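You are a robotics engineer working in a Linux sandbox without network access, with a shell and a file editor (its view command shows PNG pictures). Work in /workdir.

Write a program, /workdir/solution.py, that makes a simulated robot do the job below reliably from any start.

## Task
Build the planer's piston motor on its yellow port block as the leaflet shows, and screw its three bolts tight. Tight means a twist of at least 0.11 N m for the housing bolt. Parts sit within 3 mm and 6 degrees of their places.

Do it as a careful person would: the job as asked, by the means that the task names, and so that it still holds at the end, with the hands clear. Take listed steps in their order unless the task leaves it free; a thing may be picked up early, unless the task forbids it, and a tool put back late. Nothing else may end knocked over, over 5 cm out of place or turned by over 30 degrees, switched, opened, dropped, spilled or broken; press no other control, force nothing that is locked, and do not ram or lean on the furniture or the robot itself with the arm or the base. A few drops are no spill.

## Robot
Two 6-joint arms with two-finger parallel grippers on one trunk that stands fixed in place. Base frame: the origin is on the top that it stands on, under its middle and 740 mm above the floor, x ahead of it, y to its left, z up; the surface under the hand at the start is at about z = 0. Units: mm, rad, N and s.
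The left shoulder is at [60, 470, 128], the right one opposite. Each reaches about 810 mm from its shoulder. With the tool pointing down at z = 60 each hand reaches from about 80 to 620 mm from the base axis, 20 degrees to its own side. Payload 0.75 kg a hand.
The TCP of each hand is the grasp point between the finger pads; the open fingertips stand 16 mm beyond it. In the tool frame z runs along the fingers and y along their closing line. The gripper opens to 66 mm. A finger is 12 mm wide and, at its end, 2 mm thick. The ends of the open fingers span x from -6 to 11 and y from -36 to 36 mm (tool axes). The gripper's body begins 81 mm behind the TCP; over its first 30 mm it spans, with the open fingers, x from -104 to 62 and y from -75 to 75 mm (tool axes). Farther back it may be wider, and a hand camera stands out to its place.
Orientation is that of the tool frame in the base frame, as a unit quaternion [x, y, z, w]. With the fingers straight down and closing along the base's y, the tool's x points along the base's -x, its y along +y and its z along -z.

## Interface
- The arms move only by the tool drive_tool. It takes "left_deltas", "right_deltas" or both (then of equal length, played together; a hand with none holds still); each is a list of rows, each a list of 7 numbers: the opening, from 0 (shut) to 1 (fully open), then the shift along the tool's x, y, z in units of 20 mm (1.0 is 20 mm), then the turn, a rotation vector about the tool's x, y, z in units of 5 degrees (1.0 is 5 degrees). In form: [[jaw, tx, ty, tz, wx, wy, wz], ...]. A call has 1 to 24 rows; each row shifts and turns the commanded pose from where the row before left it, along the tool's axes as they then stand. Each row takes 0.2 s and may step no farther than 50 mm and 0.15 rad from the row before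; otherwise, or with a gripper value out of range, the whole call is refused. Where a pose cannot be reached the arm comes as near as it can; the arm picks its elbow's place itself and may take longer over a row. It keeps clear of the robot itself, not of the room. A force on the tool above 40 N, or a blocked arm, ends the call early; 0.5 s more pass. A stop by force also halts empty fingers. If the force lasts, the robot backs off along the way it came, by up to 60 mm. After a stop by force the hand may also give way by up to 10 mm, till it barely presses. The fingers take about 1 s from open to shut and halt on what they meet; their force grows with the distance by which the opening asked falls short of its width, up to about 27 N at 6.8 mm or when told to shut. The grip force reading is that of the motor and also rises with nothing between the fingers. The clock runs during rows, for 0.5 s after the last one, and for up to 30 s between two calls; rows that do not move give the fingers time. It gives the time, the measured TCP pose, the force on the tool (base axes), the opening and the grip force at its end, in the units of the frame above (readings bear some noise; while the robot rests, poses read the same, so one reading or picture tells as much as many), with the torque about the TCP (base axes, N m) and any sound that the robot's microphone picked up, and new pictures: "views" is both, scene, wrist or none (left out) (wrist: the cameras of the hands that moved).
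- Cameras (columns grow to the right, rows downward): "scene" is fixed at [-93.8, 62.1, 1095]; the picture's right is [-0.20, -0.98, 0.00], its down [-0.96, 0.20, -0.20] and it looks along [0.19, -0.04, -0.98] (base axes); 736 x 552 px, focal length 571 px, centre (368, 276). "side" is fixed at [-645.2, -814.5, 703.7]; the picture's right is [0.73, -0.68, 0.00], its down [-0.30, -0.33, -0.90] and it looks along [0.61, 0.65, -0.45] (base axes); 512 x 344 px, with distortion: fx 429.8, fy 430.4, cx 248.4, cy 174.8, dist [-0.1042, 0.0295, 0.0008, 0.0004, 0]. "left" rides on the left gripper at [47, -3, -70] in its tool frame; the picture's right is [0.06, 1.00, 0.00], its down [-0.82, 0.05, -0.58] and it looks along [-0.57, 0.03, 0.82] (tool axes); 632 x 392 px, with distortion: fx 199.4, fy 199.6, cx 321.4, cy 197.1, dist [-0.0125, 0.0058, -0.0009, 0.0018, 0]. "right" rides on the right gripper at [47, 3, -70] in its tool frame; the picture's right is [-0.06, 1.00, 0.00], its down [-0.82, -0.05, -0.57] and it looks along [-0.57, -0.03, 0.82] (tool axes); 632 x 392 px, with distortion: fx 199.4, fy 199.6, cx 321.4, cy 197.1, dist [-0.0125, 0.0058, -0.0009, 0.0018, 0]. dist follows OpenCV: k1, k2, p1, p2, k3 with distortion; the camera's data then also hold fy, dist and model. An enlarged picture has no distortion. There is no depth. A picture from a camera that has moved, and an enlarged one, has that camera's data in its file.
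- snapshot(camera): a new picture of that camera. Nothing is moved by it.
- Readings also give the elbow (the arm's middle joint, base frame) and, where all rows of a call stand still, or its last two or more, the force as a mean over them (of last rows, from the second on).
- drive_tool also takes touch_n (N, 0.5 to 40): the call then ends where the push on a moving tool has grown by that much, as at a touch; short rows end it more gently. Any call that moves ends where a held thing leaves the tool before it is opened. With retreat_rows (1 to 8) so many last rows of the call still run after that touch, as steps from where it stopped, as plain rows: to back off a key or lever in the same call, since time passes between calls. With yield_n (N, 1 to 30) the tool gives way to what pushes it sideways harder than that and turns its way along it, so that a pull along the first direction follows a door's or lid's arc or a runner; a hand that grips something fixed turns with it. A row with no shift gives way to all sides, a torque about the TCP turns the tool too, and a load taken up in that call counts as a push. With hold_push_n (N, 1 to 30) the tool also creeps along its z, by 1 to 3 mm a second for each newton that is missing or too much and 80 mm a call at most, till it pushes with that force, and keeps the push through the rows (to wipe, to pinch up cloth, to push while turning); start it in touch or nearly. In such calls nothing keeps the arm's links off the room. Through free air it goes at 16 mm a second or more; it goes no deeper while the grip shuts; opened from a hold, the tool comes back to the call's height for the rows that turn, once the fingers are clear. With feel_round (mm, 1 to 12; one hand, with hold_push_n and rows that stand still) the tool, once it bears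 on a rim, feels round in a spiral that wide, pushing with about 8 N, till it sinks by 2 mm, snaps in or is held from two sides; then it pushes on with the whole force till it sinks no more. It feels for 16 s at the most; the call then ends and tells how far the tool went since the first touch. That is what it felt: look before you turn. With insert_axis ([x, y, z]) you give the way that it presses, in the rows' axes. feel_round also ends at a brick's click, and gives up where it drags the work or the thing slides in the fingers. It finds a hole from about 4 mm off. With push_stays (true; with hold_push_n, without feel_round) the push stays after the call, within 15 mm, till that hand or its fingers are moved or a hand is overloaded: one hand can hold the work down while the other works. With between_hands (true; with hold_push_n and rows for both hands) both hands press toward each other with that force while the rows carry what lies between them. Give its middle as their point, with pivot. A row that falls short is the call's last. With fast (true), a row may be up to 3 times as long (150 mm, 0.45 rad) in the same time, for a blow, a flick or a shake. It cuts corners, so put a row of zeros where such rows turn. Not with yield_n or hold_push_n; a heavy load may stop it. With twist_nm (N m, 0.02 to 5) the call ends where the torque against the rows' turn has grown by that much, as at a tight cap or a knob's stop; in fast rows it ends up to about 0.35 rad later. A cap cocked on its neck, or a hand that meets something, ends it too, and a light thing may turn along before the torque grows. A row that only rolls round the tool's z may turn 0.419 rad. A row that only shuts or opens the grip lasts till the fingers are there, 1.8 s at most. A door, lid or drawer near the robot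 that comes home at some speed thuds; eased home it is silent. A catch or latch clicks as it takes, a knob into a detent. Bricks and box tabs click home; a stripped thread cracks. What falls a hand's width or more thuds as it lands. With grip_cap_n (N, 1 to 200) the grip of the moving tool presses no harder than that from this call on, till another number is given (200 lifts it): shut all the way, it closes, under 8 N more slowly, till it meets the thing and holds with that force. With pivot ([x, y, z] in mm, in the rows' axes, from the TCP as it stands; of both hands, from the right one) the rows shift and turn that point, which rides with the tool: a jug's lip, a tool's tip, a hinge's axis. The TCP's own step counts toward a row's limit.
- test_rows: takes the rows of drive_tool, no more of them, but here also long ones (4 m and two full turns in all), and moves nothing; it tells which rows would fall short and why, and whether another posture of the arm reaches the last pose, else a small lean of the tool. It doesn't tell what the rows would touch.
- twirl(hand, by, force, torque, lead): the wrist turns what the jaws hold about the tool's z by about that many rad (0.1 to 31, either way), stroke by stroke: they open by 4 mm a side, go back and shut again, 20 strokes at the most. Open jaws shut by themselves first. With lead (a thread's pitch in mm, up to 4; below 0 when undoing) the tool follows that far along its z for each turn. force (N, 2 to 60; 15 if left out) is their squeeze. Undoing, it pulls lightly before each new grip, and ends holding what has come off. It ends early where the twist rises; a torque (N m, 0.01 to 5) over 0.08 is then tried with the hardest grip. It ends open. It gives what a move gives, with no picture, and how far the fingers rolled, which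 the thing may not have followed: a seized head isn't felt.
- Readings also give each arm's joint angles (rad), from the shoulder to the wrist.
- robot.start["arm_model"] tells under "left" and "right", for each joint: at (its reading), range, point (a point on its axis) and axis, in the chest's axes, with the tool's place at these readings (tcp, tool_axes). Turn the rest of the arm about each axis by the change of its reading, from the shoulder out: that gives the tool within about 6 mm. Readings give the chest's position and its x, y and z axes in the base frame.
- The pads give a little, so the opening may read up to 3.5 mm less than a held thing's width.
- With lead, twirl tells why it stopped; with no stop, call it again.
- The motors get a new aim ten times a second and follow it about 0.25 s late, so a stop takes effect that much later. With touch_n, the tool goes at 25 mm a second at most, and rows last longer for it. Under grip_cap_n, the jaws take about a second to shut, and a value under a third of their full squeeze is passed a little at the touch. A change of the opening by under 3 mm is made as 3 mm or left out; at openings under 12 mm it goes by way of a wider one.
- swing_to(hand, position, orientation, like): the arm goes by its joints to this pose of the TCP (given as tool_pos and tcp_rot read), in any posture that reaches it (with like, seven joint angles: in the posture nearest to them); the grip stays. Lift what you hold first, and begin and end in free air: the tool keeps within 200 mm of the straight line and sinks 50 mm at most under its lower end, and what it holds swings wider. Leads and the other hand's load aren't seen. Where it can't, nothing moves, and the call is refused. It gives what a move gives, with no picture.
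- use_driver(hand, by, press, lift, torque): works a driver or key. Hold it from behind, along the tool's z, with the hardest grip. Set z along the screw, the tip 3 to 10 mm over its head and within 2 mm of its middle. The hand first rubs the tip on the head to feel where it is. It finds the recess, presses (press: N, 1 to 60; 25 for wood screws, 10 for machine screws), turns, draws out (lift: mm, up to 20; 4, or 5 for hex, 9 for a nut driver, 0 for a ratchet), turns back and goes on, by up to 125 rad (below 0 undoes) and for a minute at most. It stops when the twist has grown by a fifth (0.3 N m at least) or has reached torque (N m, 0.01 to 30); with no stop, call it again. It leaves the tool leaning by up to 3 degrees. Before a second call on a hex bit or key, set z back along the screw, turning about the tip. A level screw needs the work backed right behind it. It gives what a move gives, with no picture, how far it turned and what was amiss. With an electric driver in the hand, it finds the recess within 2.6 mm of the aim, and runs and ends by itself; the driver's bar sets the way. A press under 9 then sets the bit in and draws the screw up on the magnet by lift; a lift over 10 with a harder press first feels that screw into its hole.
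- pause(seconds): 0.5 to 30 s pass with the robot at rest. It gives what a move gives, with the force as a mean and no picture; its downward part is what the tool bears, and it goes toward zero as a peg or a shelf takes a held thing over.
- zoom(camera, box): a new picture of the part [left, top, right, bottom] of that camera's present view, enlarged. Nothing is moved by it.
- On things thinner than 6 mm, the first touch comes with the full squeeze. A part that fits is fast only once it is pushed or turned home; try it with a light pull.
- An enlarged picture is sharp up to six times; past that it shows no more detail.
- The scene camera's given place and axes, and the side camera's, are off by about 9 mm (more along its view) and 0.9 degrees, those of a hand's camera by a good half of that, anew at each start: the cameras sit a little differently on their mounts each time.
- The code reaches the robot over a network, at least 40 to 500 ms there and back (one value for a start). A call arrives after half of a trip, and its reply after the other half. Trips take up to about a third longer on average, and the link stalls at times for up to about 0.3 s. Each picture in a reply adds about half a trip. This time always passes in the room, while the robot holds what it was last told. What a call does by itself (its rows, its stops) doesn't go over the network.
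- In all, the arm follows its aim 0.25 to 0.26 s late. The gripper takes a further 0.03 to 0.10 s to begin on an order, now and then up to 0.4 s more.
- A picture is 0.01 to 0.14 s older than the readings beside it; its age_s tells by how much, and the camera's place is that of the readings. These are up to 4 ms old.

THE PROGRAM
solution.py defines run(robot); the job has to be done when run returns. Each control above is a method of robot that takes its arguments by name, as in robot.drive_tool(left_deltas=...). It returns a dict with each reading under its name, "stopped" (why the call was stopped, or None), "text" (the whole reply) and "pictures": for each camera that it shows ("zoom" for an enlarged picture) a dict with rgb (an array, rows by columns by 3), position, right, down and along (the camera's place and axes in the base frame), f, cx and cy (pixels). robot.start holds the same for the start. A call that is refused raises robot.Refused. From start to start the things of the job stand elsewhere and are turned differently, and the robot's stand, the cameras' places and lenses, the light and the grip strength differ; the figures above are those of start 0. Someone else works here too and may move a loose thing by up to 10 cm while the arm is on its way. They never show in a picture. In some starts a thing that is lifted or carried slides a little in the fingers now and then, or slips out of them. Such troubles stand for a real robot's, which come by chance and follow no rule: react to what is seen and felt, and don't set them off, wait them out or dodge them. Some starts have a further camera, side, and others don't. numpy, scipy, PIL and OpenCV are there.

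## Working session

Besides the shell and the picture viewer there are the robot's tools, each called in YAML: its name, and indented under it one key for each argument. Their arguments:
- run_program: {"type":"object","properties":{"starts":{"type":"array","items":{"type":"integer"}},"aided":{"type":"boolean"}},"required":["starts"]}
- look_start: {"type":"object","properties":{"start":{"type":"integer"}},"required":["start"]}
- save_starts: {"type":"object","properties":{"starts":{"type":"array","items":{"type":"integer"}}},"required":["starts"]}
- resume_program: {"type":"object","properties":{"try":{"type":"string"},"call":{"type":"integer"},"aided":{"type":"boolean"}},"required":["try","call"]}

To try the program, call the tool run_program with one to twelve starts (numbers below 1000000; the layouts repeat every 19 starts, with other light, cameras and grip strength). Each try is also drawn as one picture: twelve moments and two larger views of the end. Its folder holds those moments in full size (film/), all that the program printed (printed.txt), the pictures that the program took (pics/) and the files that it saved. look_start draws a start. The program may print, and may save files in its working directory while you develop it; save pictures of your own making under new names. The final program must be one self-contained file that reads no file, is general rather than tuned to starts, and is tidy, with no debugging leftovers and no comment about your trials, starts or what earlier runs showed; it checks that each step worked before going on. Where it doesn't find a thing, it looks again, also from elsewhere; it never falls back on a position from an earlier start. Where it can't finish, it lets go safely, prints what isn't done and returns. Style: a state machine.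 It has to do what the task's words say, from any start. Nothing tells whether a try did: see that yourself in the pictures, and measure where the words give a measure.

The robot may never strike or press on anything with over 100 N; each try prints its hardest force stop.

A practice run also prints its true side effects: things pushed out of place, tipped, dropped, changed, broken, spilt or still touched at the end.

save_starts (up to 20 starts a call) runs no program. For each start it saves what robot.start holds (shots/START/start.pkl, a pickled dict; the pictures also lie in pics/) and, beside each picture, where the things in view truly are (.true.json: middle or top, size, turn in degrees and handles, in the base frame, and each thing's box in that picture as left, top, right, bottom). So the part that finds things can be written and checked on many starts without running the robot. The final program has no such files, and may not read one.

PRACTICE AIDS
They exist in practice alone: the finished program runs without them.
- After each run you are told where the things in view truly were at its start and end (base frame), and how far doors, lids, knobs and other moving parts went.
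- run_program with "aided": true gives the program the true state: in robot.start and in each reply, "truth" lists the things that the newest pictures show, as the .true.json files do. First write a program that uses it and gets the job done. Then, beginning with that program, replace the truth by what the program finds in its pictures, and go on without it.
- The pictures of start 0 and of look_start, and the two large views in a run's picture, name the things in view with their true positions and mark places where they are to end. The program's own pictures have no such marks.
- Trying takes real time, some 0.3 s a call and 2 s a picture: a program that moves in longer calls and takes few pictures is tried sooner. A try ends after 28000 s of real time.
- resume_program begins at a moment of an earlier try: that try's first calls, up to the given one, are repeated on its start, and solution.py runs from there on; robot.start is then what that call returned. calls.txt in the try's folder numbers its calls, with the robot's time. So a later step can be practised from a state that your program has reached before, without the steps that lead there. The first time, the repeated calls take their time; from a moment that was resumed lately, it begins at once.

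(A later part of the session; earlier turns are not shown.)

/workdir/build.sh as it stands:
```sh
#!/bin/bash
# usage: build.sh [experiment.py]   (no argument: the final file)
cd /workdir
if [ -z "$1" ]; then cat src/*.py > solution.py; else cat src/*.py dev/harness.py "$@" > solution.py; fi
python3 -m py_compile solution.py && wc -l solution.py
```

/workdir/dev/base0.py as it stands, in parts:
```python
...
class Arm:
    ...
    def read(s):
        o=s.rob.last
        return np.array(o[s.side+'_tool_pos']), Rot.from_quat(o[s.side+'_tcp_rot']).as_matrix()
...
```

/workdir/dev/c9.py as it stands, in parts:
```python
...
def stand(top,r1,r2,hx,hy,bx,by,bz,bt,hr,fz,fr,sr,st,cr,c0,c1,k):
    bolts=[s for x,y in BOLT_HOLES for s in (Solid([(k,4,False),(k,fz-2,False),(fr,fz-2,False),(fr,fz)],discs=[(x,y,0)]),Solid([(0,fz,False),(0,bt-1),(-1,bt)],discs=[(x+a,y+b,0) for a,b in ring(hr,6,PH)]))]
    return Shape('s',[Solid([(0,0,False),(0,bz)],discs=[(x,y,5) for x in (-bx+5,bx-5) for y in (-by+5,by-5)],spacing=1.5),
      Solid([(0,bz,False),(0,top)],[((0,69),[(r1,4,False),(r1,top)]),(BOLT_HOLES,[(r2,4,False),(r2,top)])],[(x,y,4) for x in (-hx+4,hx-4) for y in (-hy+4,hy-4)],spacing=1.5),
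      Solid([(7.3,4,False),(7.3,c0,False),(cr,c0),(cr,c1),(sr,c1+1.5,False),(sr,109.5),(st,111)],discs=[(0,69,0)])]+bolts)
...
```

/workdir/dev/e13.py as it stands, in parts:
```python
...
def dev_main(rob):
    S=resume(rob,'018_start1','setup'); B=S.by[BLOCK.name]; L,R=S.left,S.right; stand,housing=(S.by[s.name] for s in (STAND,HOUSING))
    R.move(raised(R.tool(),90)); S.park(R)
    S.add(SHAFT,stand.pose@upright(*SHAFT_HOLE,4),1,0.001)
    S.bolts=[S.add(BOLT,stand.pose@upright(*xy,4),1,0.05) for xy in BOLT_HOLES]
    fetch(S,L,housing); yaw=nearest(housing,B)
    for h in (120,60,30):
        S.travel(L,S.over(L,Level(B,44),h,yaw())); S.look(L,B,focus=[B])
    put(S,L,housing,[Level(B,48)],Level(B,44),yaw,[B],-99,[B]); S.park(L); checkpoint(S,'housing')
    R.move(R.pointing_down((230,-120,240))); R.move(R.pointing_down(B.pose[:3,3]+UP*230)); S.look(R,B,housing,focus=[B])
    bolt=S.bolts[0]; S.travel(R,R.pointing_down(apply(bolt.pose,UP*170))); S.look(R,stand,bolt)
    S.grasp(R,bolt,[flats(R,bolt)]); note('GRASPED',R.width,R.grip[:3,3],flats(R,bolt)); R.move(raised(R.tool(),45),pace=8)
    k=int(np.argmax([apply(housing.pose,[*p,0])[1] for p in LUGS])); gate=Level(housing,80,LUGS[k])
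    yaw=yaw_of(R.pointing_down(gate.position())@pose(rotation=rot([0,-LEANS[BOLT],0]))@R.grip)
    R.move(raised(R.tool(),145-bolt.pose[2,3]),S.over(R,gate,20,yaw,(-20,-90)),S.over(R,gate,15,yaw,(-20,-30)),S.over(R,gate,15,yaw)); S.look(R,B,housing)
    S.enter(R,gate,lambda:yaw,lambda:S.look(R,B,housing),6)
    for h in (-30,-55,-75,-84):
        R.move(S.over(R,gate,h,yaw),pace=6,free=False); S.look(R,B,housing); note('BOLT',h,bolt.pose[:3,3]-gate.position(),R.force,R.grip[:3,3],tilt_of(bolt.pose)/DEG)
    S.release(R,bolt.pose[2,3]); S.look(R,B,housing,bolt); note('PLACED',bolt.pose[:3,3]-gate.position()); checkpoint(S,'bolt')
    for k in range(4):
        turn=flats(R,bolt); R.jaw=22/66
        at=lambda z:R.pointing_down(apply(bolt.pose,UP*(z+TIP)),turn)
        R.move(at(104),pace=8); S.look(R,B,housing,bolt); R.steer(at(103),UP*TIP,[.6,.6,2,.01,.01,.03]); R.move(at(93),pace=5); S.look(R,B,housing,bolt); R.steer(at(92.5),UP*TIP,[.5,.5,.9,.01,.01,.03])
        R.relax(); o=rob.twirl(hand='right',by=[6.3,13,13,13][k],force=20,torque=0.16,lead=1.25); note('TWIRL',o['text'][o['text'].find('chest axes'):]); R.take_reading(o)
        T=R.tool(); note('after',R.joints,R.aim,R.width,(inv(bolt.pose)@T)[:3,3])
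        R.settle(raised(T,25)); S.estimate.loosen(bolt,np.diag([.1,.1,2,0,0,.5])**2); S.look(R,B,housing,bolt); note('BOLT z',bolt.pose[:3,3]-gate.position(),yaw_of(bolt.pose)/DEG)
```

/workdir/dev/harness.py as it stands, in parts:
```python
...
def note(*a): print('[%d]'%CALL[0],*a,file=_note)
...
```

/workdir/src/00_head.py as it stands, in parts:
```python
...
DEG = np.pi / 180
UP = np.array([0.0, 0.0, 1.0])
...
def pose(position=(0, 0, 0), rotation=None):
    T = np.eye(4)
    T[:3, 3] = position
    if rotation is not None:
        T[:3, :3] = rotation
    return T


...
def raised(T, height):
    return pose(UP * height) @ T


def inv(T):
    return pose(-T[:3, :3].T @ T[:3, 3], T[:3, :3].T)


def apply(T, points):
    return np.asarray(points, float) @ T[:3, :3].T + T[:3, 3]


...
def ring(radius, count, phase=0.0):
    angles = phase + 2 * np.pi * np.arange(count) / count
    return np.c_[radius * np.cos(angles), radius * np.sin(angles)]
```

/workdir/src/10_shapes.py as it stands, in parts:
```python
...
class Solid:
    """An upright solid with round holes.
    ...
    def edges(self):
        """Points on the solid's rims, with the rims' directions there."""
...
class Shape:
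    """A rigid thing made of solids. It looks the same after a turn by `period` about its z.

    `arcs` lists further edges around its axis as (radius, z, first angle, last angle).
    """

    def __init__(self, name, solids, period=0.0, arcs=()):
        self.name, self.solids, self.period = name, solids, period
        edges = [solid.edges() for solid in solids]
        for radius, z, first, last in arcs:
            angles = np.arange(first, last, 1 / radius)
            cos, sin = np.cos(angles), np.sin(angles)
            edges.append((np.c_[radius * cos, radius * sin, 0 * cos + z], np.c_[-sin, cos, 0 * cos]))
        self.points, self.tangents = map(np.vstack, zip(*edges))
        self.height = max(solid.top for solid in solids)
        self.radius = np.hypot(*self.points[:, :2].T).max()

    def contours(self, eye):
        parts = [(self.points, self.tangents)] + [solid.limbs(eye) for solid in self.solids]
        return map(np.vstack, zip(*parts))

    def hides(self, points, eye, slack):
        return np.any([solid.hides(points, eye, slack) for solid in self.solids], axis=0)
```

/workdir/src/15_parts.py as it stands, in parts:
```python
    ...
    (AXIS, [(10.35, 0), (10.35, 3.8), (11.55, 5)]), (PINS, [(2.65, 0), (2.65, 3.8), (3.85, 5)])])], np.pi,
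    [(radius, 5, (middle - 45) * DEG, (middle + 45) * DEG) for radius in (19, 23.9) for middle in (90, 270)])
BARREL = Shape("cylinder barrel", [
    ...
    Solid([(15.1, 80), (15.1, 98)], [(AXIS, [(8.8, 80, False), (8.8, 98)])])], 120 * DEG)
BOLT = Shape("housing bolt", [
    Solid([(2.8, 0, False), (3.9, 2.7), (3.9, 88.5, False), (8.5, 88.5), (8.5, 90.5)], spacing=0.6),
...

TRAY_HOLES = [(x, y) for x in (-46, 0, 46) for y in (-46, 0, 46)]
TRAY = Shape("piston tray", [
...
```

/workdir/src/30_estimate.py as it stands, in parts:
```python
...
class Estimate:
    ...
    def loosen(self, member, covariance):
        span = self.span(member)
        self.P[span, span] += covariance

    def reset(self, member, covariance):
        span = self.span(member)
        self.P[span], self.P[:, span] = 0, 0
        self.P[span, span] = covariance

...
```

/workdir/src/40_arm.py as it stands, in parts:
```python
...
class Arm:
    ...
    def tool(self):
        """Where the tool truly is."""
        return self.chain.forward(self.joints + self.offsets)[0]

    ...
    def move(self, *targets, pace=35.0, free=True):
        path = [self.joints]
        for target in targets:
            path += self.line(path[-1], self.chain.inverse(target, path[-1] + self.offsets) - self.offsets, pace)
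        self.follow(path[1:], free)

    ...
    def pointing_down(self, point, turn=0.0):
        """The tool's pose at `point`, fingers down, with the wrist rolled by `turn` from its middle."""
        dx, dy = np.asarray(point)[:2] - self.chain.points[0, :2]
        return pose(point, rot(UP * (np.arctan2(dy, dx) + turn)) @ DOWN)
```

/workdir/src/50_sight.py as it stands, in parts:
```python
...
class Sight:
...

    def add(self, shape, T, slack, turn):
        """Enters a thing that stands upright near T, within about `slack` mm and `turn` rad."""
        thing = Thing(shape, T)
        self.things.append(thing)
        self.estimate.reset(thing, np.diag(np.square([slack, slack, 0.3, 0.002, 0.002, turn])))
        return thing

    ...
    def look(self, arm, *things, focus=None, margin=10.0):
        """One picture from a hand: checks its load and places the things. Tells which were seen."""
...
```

View /workdir/pics/c1.png

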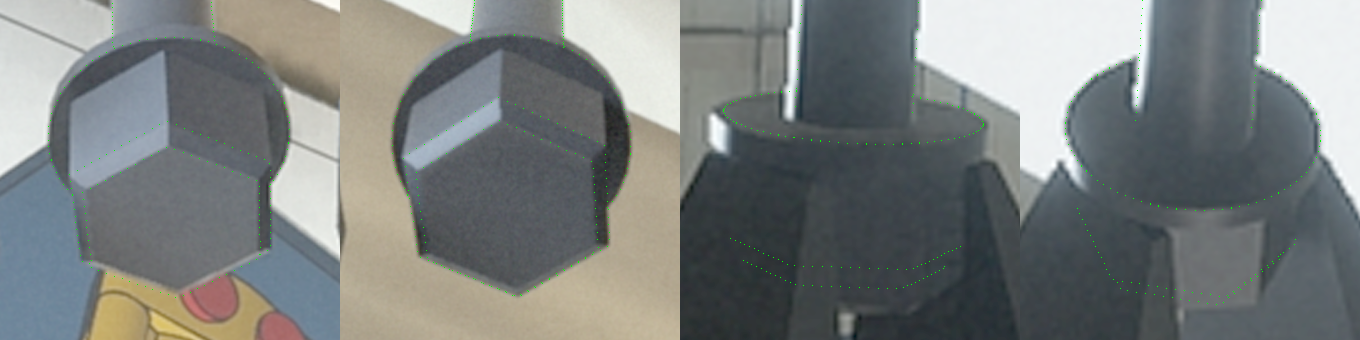

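```bash
cd /workdir && python3 - <<'E'
s=open('src/10_shapes.py').read()
s=s.replace('''    `arcs` lists further edges around its axis as (radius, z, first angle, last angle).
    """

    def __init__(self, name, solids, period=0.0, arcs=()):''','''    `lines` lists further edges, each as a row of points.
    """

    def __init__(self, name, solids, period=0.0, lines=()):''')
s=s.replace('''        for radius, z, first, last in arcs:
            angles = np.arange(first, last, 1 / radius)
            cos, sin = np.cos(angles), np.sin(angles)
            edges.append((np.c_[radius * cos, radius * sin, 0 * cos + z], np.c_[-sin, cos, 0 * cos]))
''','''        for line in lines:
            steps = np.gradient(line, axis=0)
            edges.append((line, steps / np.linalg.norm(steps, axis=1, keepdims=True)))
''')
open('src/10_shapes.py','w').write(s)
s=open('src/15_parts.py').read()
s=s.replace("[(radius, 5, (middle - 45) * DEG, (middle + 45) * DEG) for radius in (19, 23.9) for middle in (90, 270)])",
"[np.c_[ring(radius, 136, phase)[:35], np.full(35, 5)] for radius in (19, 23.9) for phase in (45 * DEG, 225 * DEG)])")
a=s.index('BOLT = Shape'); b=s.index('TRAY_HOLES =')
s=s[:a]+'''HEXAGON = np.c_[ring(1, 6, 30 * DEG), np.zeros(6)]
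BOLT = Shape("housing bolt", [
    Solid([(2.8, 0, False), (3.9, 2.7), (3.9, 88.5, False), (8.5, 88.5), (8.5, 90.5)], spacing=0.6),
    Solid([(0, 90.5), (0, 98.7)], discs=7.5 * HEXAGON, spacing=0.5),
    Solid([(0, 98.7, False), (0, 100)], discs=6.55 * HEXAGON, spacing=0.5),
], 60 * DEG, [np.linspace(corner + 91 * UP, corner + 98.3 * UP, 14) for corner in 7.5 * HEXAGON])

'''+s[b:]
open('src/15_parts.py','w').write(s)
s=open('src/50_sight.py').read()
s=s.replace("def add(self, shape, T, slack, turn):","def add(self, shape, T, slack, turn, lean=0.002):").replace("0.3, 0.002, 0.002, turn","0.3, lean, lean, turn")
open('src/50_sight.py','w').write(s)
s=open('dev/e13.py').read()
a=s.index("    R.move(raised(R.tool(),90))"); b=s.index("    bolt=S.bolts[0]")
s=s[:a].replace("'018_start1','setup'","'021_start1','housing'")+'''    for b in S.bolts: S.estimate.reset(b,np.diag(np.square([1,1,3,.025,.025,.05])))
    for turn in (-2.2,-1,0.3,1.4,2.5):
        R.move(R.pointing_down(apply(stand.pose,[0,-23,150]),turn)); S.robot.tag='tri'; S.look(R,stand,*S.bolts,focus=[stand],margin=-50); S.robot.tag=''
        note('BOLTS',[apply(inv(stand.pose)@b.pose,UP*100) for b in S.bolts])
    R.move(R.pointing_down((230,-120,240))); R.move(R.pointing_down(B.pose[:3,3]+UP*230)); S.look(R,B,housing,focus=[B])
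'''+s[b:]
s=s.replace("S.estimate.loosen(bolt,","S.estimate.loosen(bolt,")
open('dev/e13.py','w').write(s)
E
./build.sh dev/helpers.py dev/e13.py; ls runs/021_start1/*.pkl
```

```text
1207 solution.py
runs/021_start1/log.pkl
runs/021_start1/state_0073_housing.pkl
```

resume_program:
  try: "021_start1"
  call: 73

```text
start 1: the program ran to its end; ended at 678 s after 109 calls; force stops 0; side effects: none; picture: runs/022_start1/film.png
truly, at the start (base frame, mm): valve plate middle [75.0, 145.0, 16.0], turned -70.0 degrees; cylinder barrel middle [180.0, 167.0, 24.0], turned -102.0 degrees; ball guide middle [262.0, 170.0, 7.0], turned -65.0 degrees; piston retainer middle [75.0, 235.0, 15.0], turned -90.0 degrees; motor piston middle [59.0, -169.0, 29.0], turned -90.0 degrees; motor piston middle [59.0, -215.0, 29.0], turned -90.0 degrees; motor piston middle [59.0, -261.0, 29.0], turned -90.0 degrees; motor piston middle [105.0, -169.0, 29.0], turned -90.0 degrees; motor piston middle [105.0, -215.0, 29.0], turned -90.0 degrees; motor piston middle [105.0, -261.0, 29.0], turned -90.0 degrees; motor piston middle [151.0, -169.0, 29.0], turned -90.0 degrees; motor piston middle [151.0, -215.0, 29.0], turned -90.0 degrees; motor piston middle [151.0, -261.0, 29.0], turned -90.0 degrees; drive shaft middle [250.0, -166.0, 58.0], turned -90.0 degrees; thrust plate middle [75.0, 325.0, 16.0], turned -90.0 degrees; motor housing middle [226.0, 285.0, 49.0], turned -89.0 degrees
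truly, at the end (base frame, mm): valve plate middle [75.0, 145.0, 16.0], turned -70.0 degrees; cylinder barrel middle [180.0, 167.0, 24.0], turned -102.0 degrees; ball guide middle [262.0, 170.0, 7.0], turned -65.0 degrees; piston retainer middle [75.0, 235.0, 15.0], turned -90.0 degrees; motor piston middle [59.0, -169.0, 29.0], turned -90.0 degrees; motor piston middle [59.0, -215.0, 29.0], turned -90.0 degrees; motor piston middle [59.0, -261.0, 29.0], turned -90.0 degrees; motor piston middle [105.0, -169.0, 29.0], turned -90.0 degrees; motor piston middle [105.0, -215.0, 29.0], turned -90.0 degrees; motor piston middle [105.0, -261.0, 29.0], turned -90.0 degrees; motor piston middle [151.0, -169.0, 29.0], turned -90.0 degrees; motor piston middle [151.0, -215.0, 29.0], turned -90.0 degrees; motor piston middle [151.0, -261.0, 29.0], turned -90.0 degrees; drive shaft middle [250.0, -166.0, 58.0], turned -90.0 degrees; thrust plate middle [75.0, 325.0, 16.0], turned -90.0 degrees; motor housing middle [219.0, 0.0, 93.0], turned -90.0 degrees
calls 182 wall 422 cpu 21
```

```bash
cd /workdir && grep -E "BOLT|TWIRL|twirl|after|GRASPED|enter|seat|PLACED|Trouble" runs/022_start1/notes.txt | cut -c1-520 | head -60
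```

```text
[75] BOLTS [array([  0.14,  22.83, 102.68]), array([  0.14, -23.74, 102.23]), array([  0.17, -69.69, 103.97])]
[77] BOLTS [array([ -0.76,  23.37, 103.56]), array([ -0.8 , -22.88, 103.21]), array([ -0.03, -69.71, 102.68])]
[79] BOLTS [array([ -0.5 ,  23.67, 103.54]), array([ -0.49, -22.55, 103.41]), array([ -0.11, -68.93, 103.1 ])]
[81] BOLTS [array([ -0.3 ,  23.75, 103.28]), array([ -0.27, -22.58, 103.44]), array([ -0.02, -68.79, 102.97])]
[83] BOLTS [array([  0.02,  23.63, 103.55]), array([  0.03, -22.61, 103.52]), array([  0.16, -68.9 , 102.92])]
[99] GRASPED 11.9 [ 19.76  -1.77 109.93] -0.4178537629702107
[110] enter -4.888091889159611 [ 0.95  1.28 -4.89] [2.1 6.  2.7]
[112] BOLT -30 [  0.57   1.25 -30.59] [0.7 5.1 2.4] [ 23.74  -1.2  110.08] 0.378018583820805
[114] BOLT -55 [  0.15   1.44 -55.94] [ 0.2 -2.4 -2.8] [ 22.39  -0.94 110.73] 0.7391845479861746
[116] BOLT -75 [  0.56   2.18 -74.25] [ 0.4  3.  -0.4] [ 21.34  -1.01 111.2 ] 0.8562768884839326
[118] BOLT -84 [  0.38   1.79 -82.4 ] [1.4 5.2 0.4] [ 20.52  -1.17 111.43] 0.8256800662645126
[122] PLACED [  0.66   2.9  -82.14]
[136] twirl STOPPED None | time: 345.6 left_tool_pos: [353.9, 474.5, 242.2] left_tcp_rot: [-0.025, 1.0, 0.012, 0.013] left_force: [-0.4, 0.0, 0.1] left_mean force: [0.08, -0.1, -0.02] left_ft_torque: [0.01, 0.01, -0.03] left_grip_width: 39.4 left_grasp_force: 0.0 left_joint angles: [0.002, -0.232, 0.0, 1.775, -0.026, 1.574, 0
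[136] TWIRL chest axes: [[1.0, 0.0, 0.0], [0.0, 1.0, 0.0], [0.0, 0.0, 1.0]]
[136] after [ 1.34  0.64  0.86 -0.01  1.62  2.58] [ 1.34  0.62  0.87 -0.02  1.6   0.01] 66.0 [ -2.21  -1.   113.3 ]
[138] BOLT z [  0.48   2.63 -81.66] 18.73503140674085
[150] twirl STOPPED None | time: 434.7 left_tool_pos: [353.9, 474.5, 242.3] left_tcp_rot: [-0.025, 1.0, 0.012, 0.013] left_force: [-0.8, 0.4, 0.1] left_mean force: [0.19, 0.1, 0.21] left_ft_torque: [-0.02, 0.0, 0.0] left_grip_width: 39.4 left_grasp_force: 0.1 left_joint angles: [0.002, -0.232, 0.0, 1.775, -0.026, 1.574, 0.052
[150] TWIRL chest axes: [[1.0, 0.0, 0.0], [0.0, 1.0, 0.0], [0.0, 0.0, 1.0]]
[150] after [ 1.35  0.63  0.88 -0.02  1.6   3.03] [ 1.34  0.61  0.87 -0.01  1.59  0.47] 66.0 [ -1.3   -0.11 113.28]
[152] BOLT z [  0.57   2.35 -81.31] 50.94788000261176
[161] twirl STOPPED the grip shut on nothing | time: 527.2 left_tool_pos: [353.9, 474.5, 242.3] left_tcp_rot: [-0.025, 1.0, 0.012, 0.013] left_force: [0.8, -0.3, -0.2] left_mean force: [-0.01, 0.15, -0.1] left_ft_torque: [0.04, 0.0, 0.01] left_grip_width: 39.4 left_grasp_force: 0.1 left_joint angles: [0.002, -0.232, 0.0, 1.775, -0.026, 1.574, 0.
[161] TWIRL chest axes: [[1.0, 0.0, 0.0], [0.0, 1.0, 0.0], [0.0, 0.0, 1.0]]
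[161] after [1.36 0.65 0.91 0.   1.51 2.5 ] [ 1.34  0.6   0.9  -0.01  1.58 -0.09] 0.0 [ 5.44 13.97 96.77]
[163] BOLT z [  0.56   2.5  -81.86] 50.63226020922015
[180] twirl STOPPED None | time: 676.4 left_tool_pos: [353.9, 474.5, 242.3] left_tcp_rot: [-0.025, 1.0, 0.012, 0.013] left_force: [0.0, -0.1, 0.3] left_mean force: [0.07, -0.08, -0.09] left_ft_torque: [-0.01, 0.02, 0.0] left_grip_width: 39.4 left_grasp_force: 0.1 left_joint angles: [0.002, -0.232, 0.0, 1.775, -0.026, 1.574, 0
[180] TWIRL chest axes: [[1.0, 0.0, 0.0], [0.0, 1.0, 0.0], [0.0, 0.0, 1.0]]
[180] after [ 1.34  0.61  0.95 -0.02  1.53  3.06] [ 1.34  0.6   0.89 -0.02  1.58 -0.08] 66.0 [  1.28  -1.63 108.37]
[182] BOLT z [  0.46   2.7  -84.96] 18.935107418677443
```

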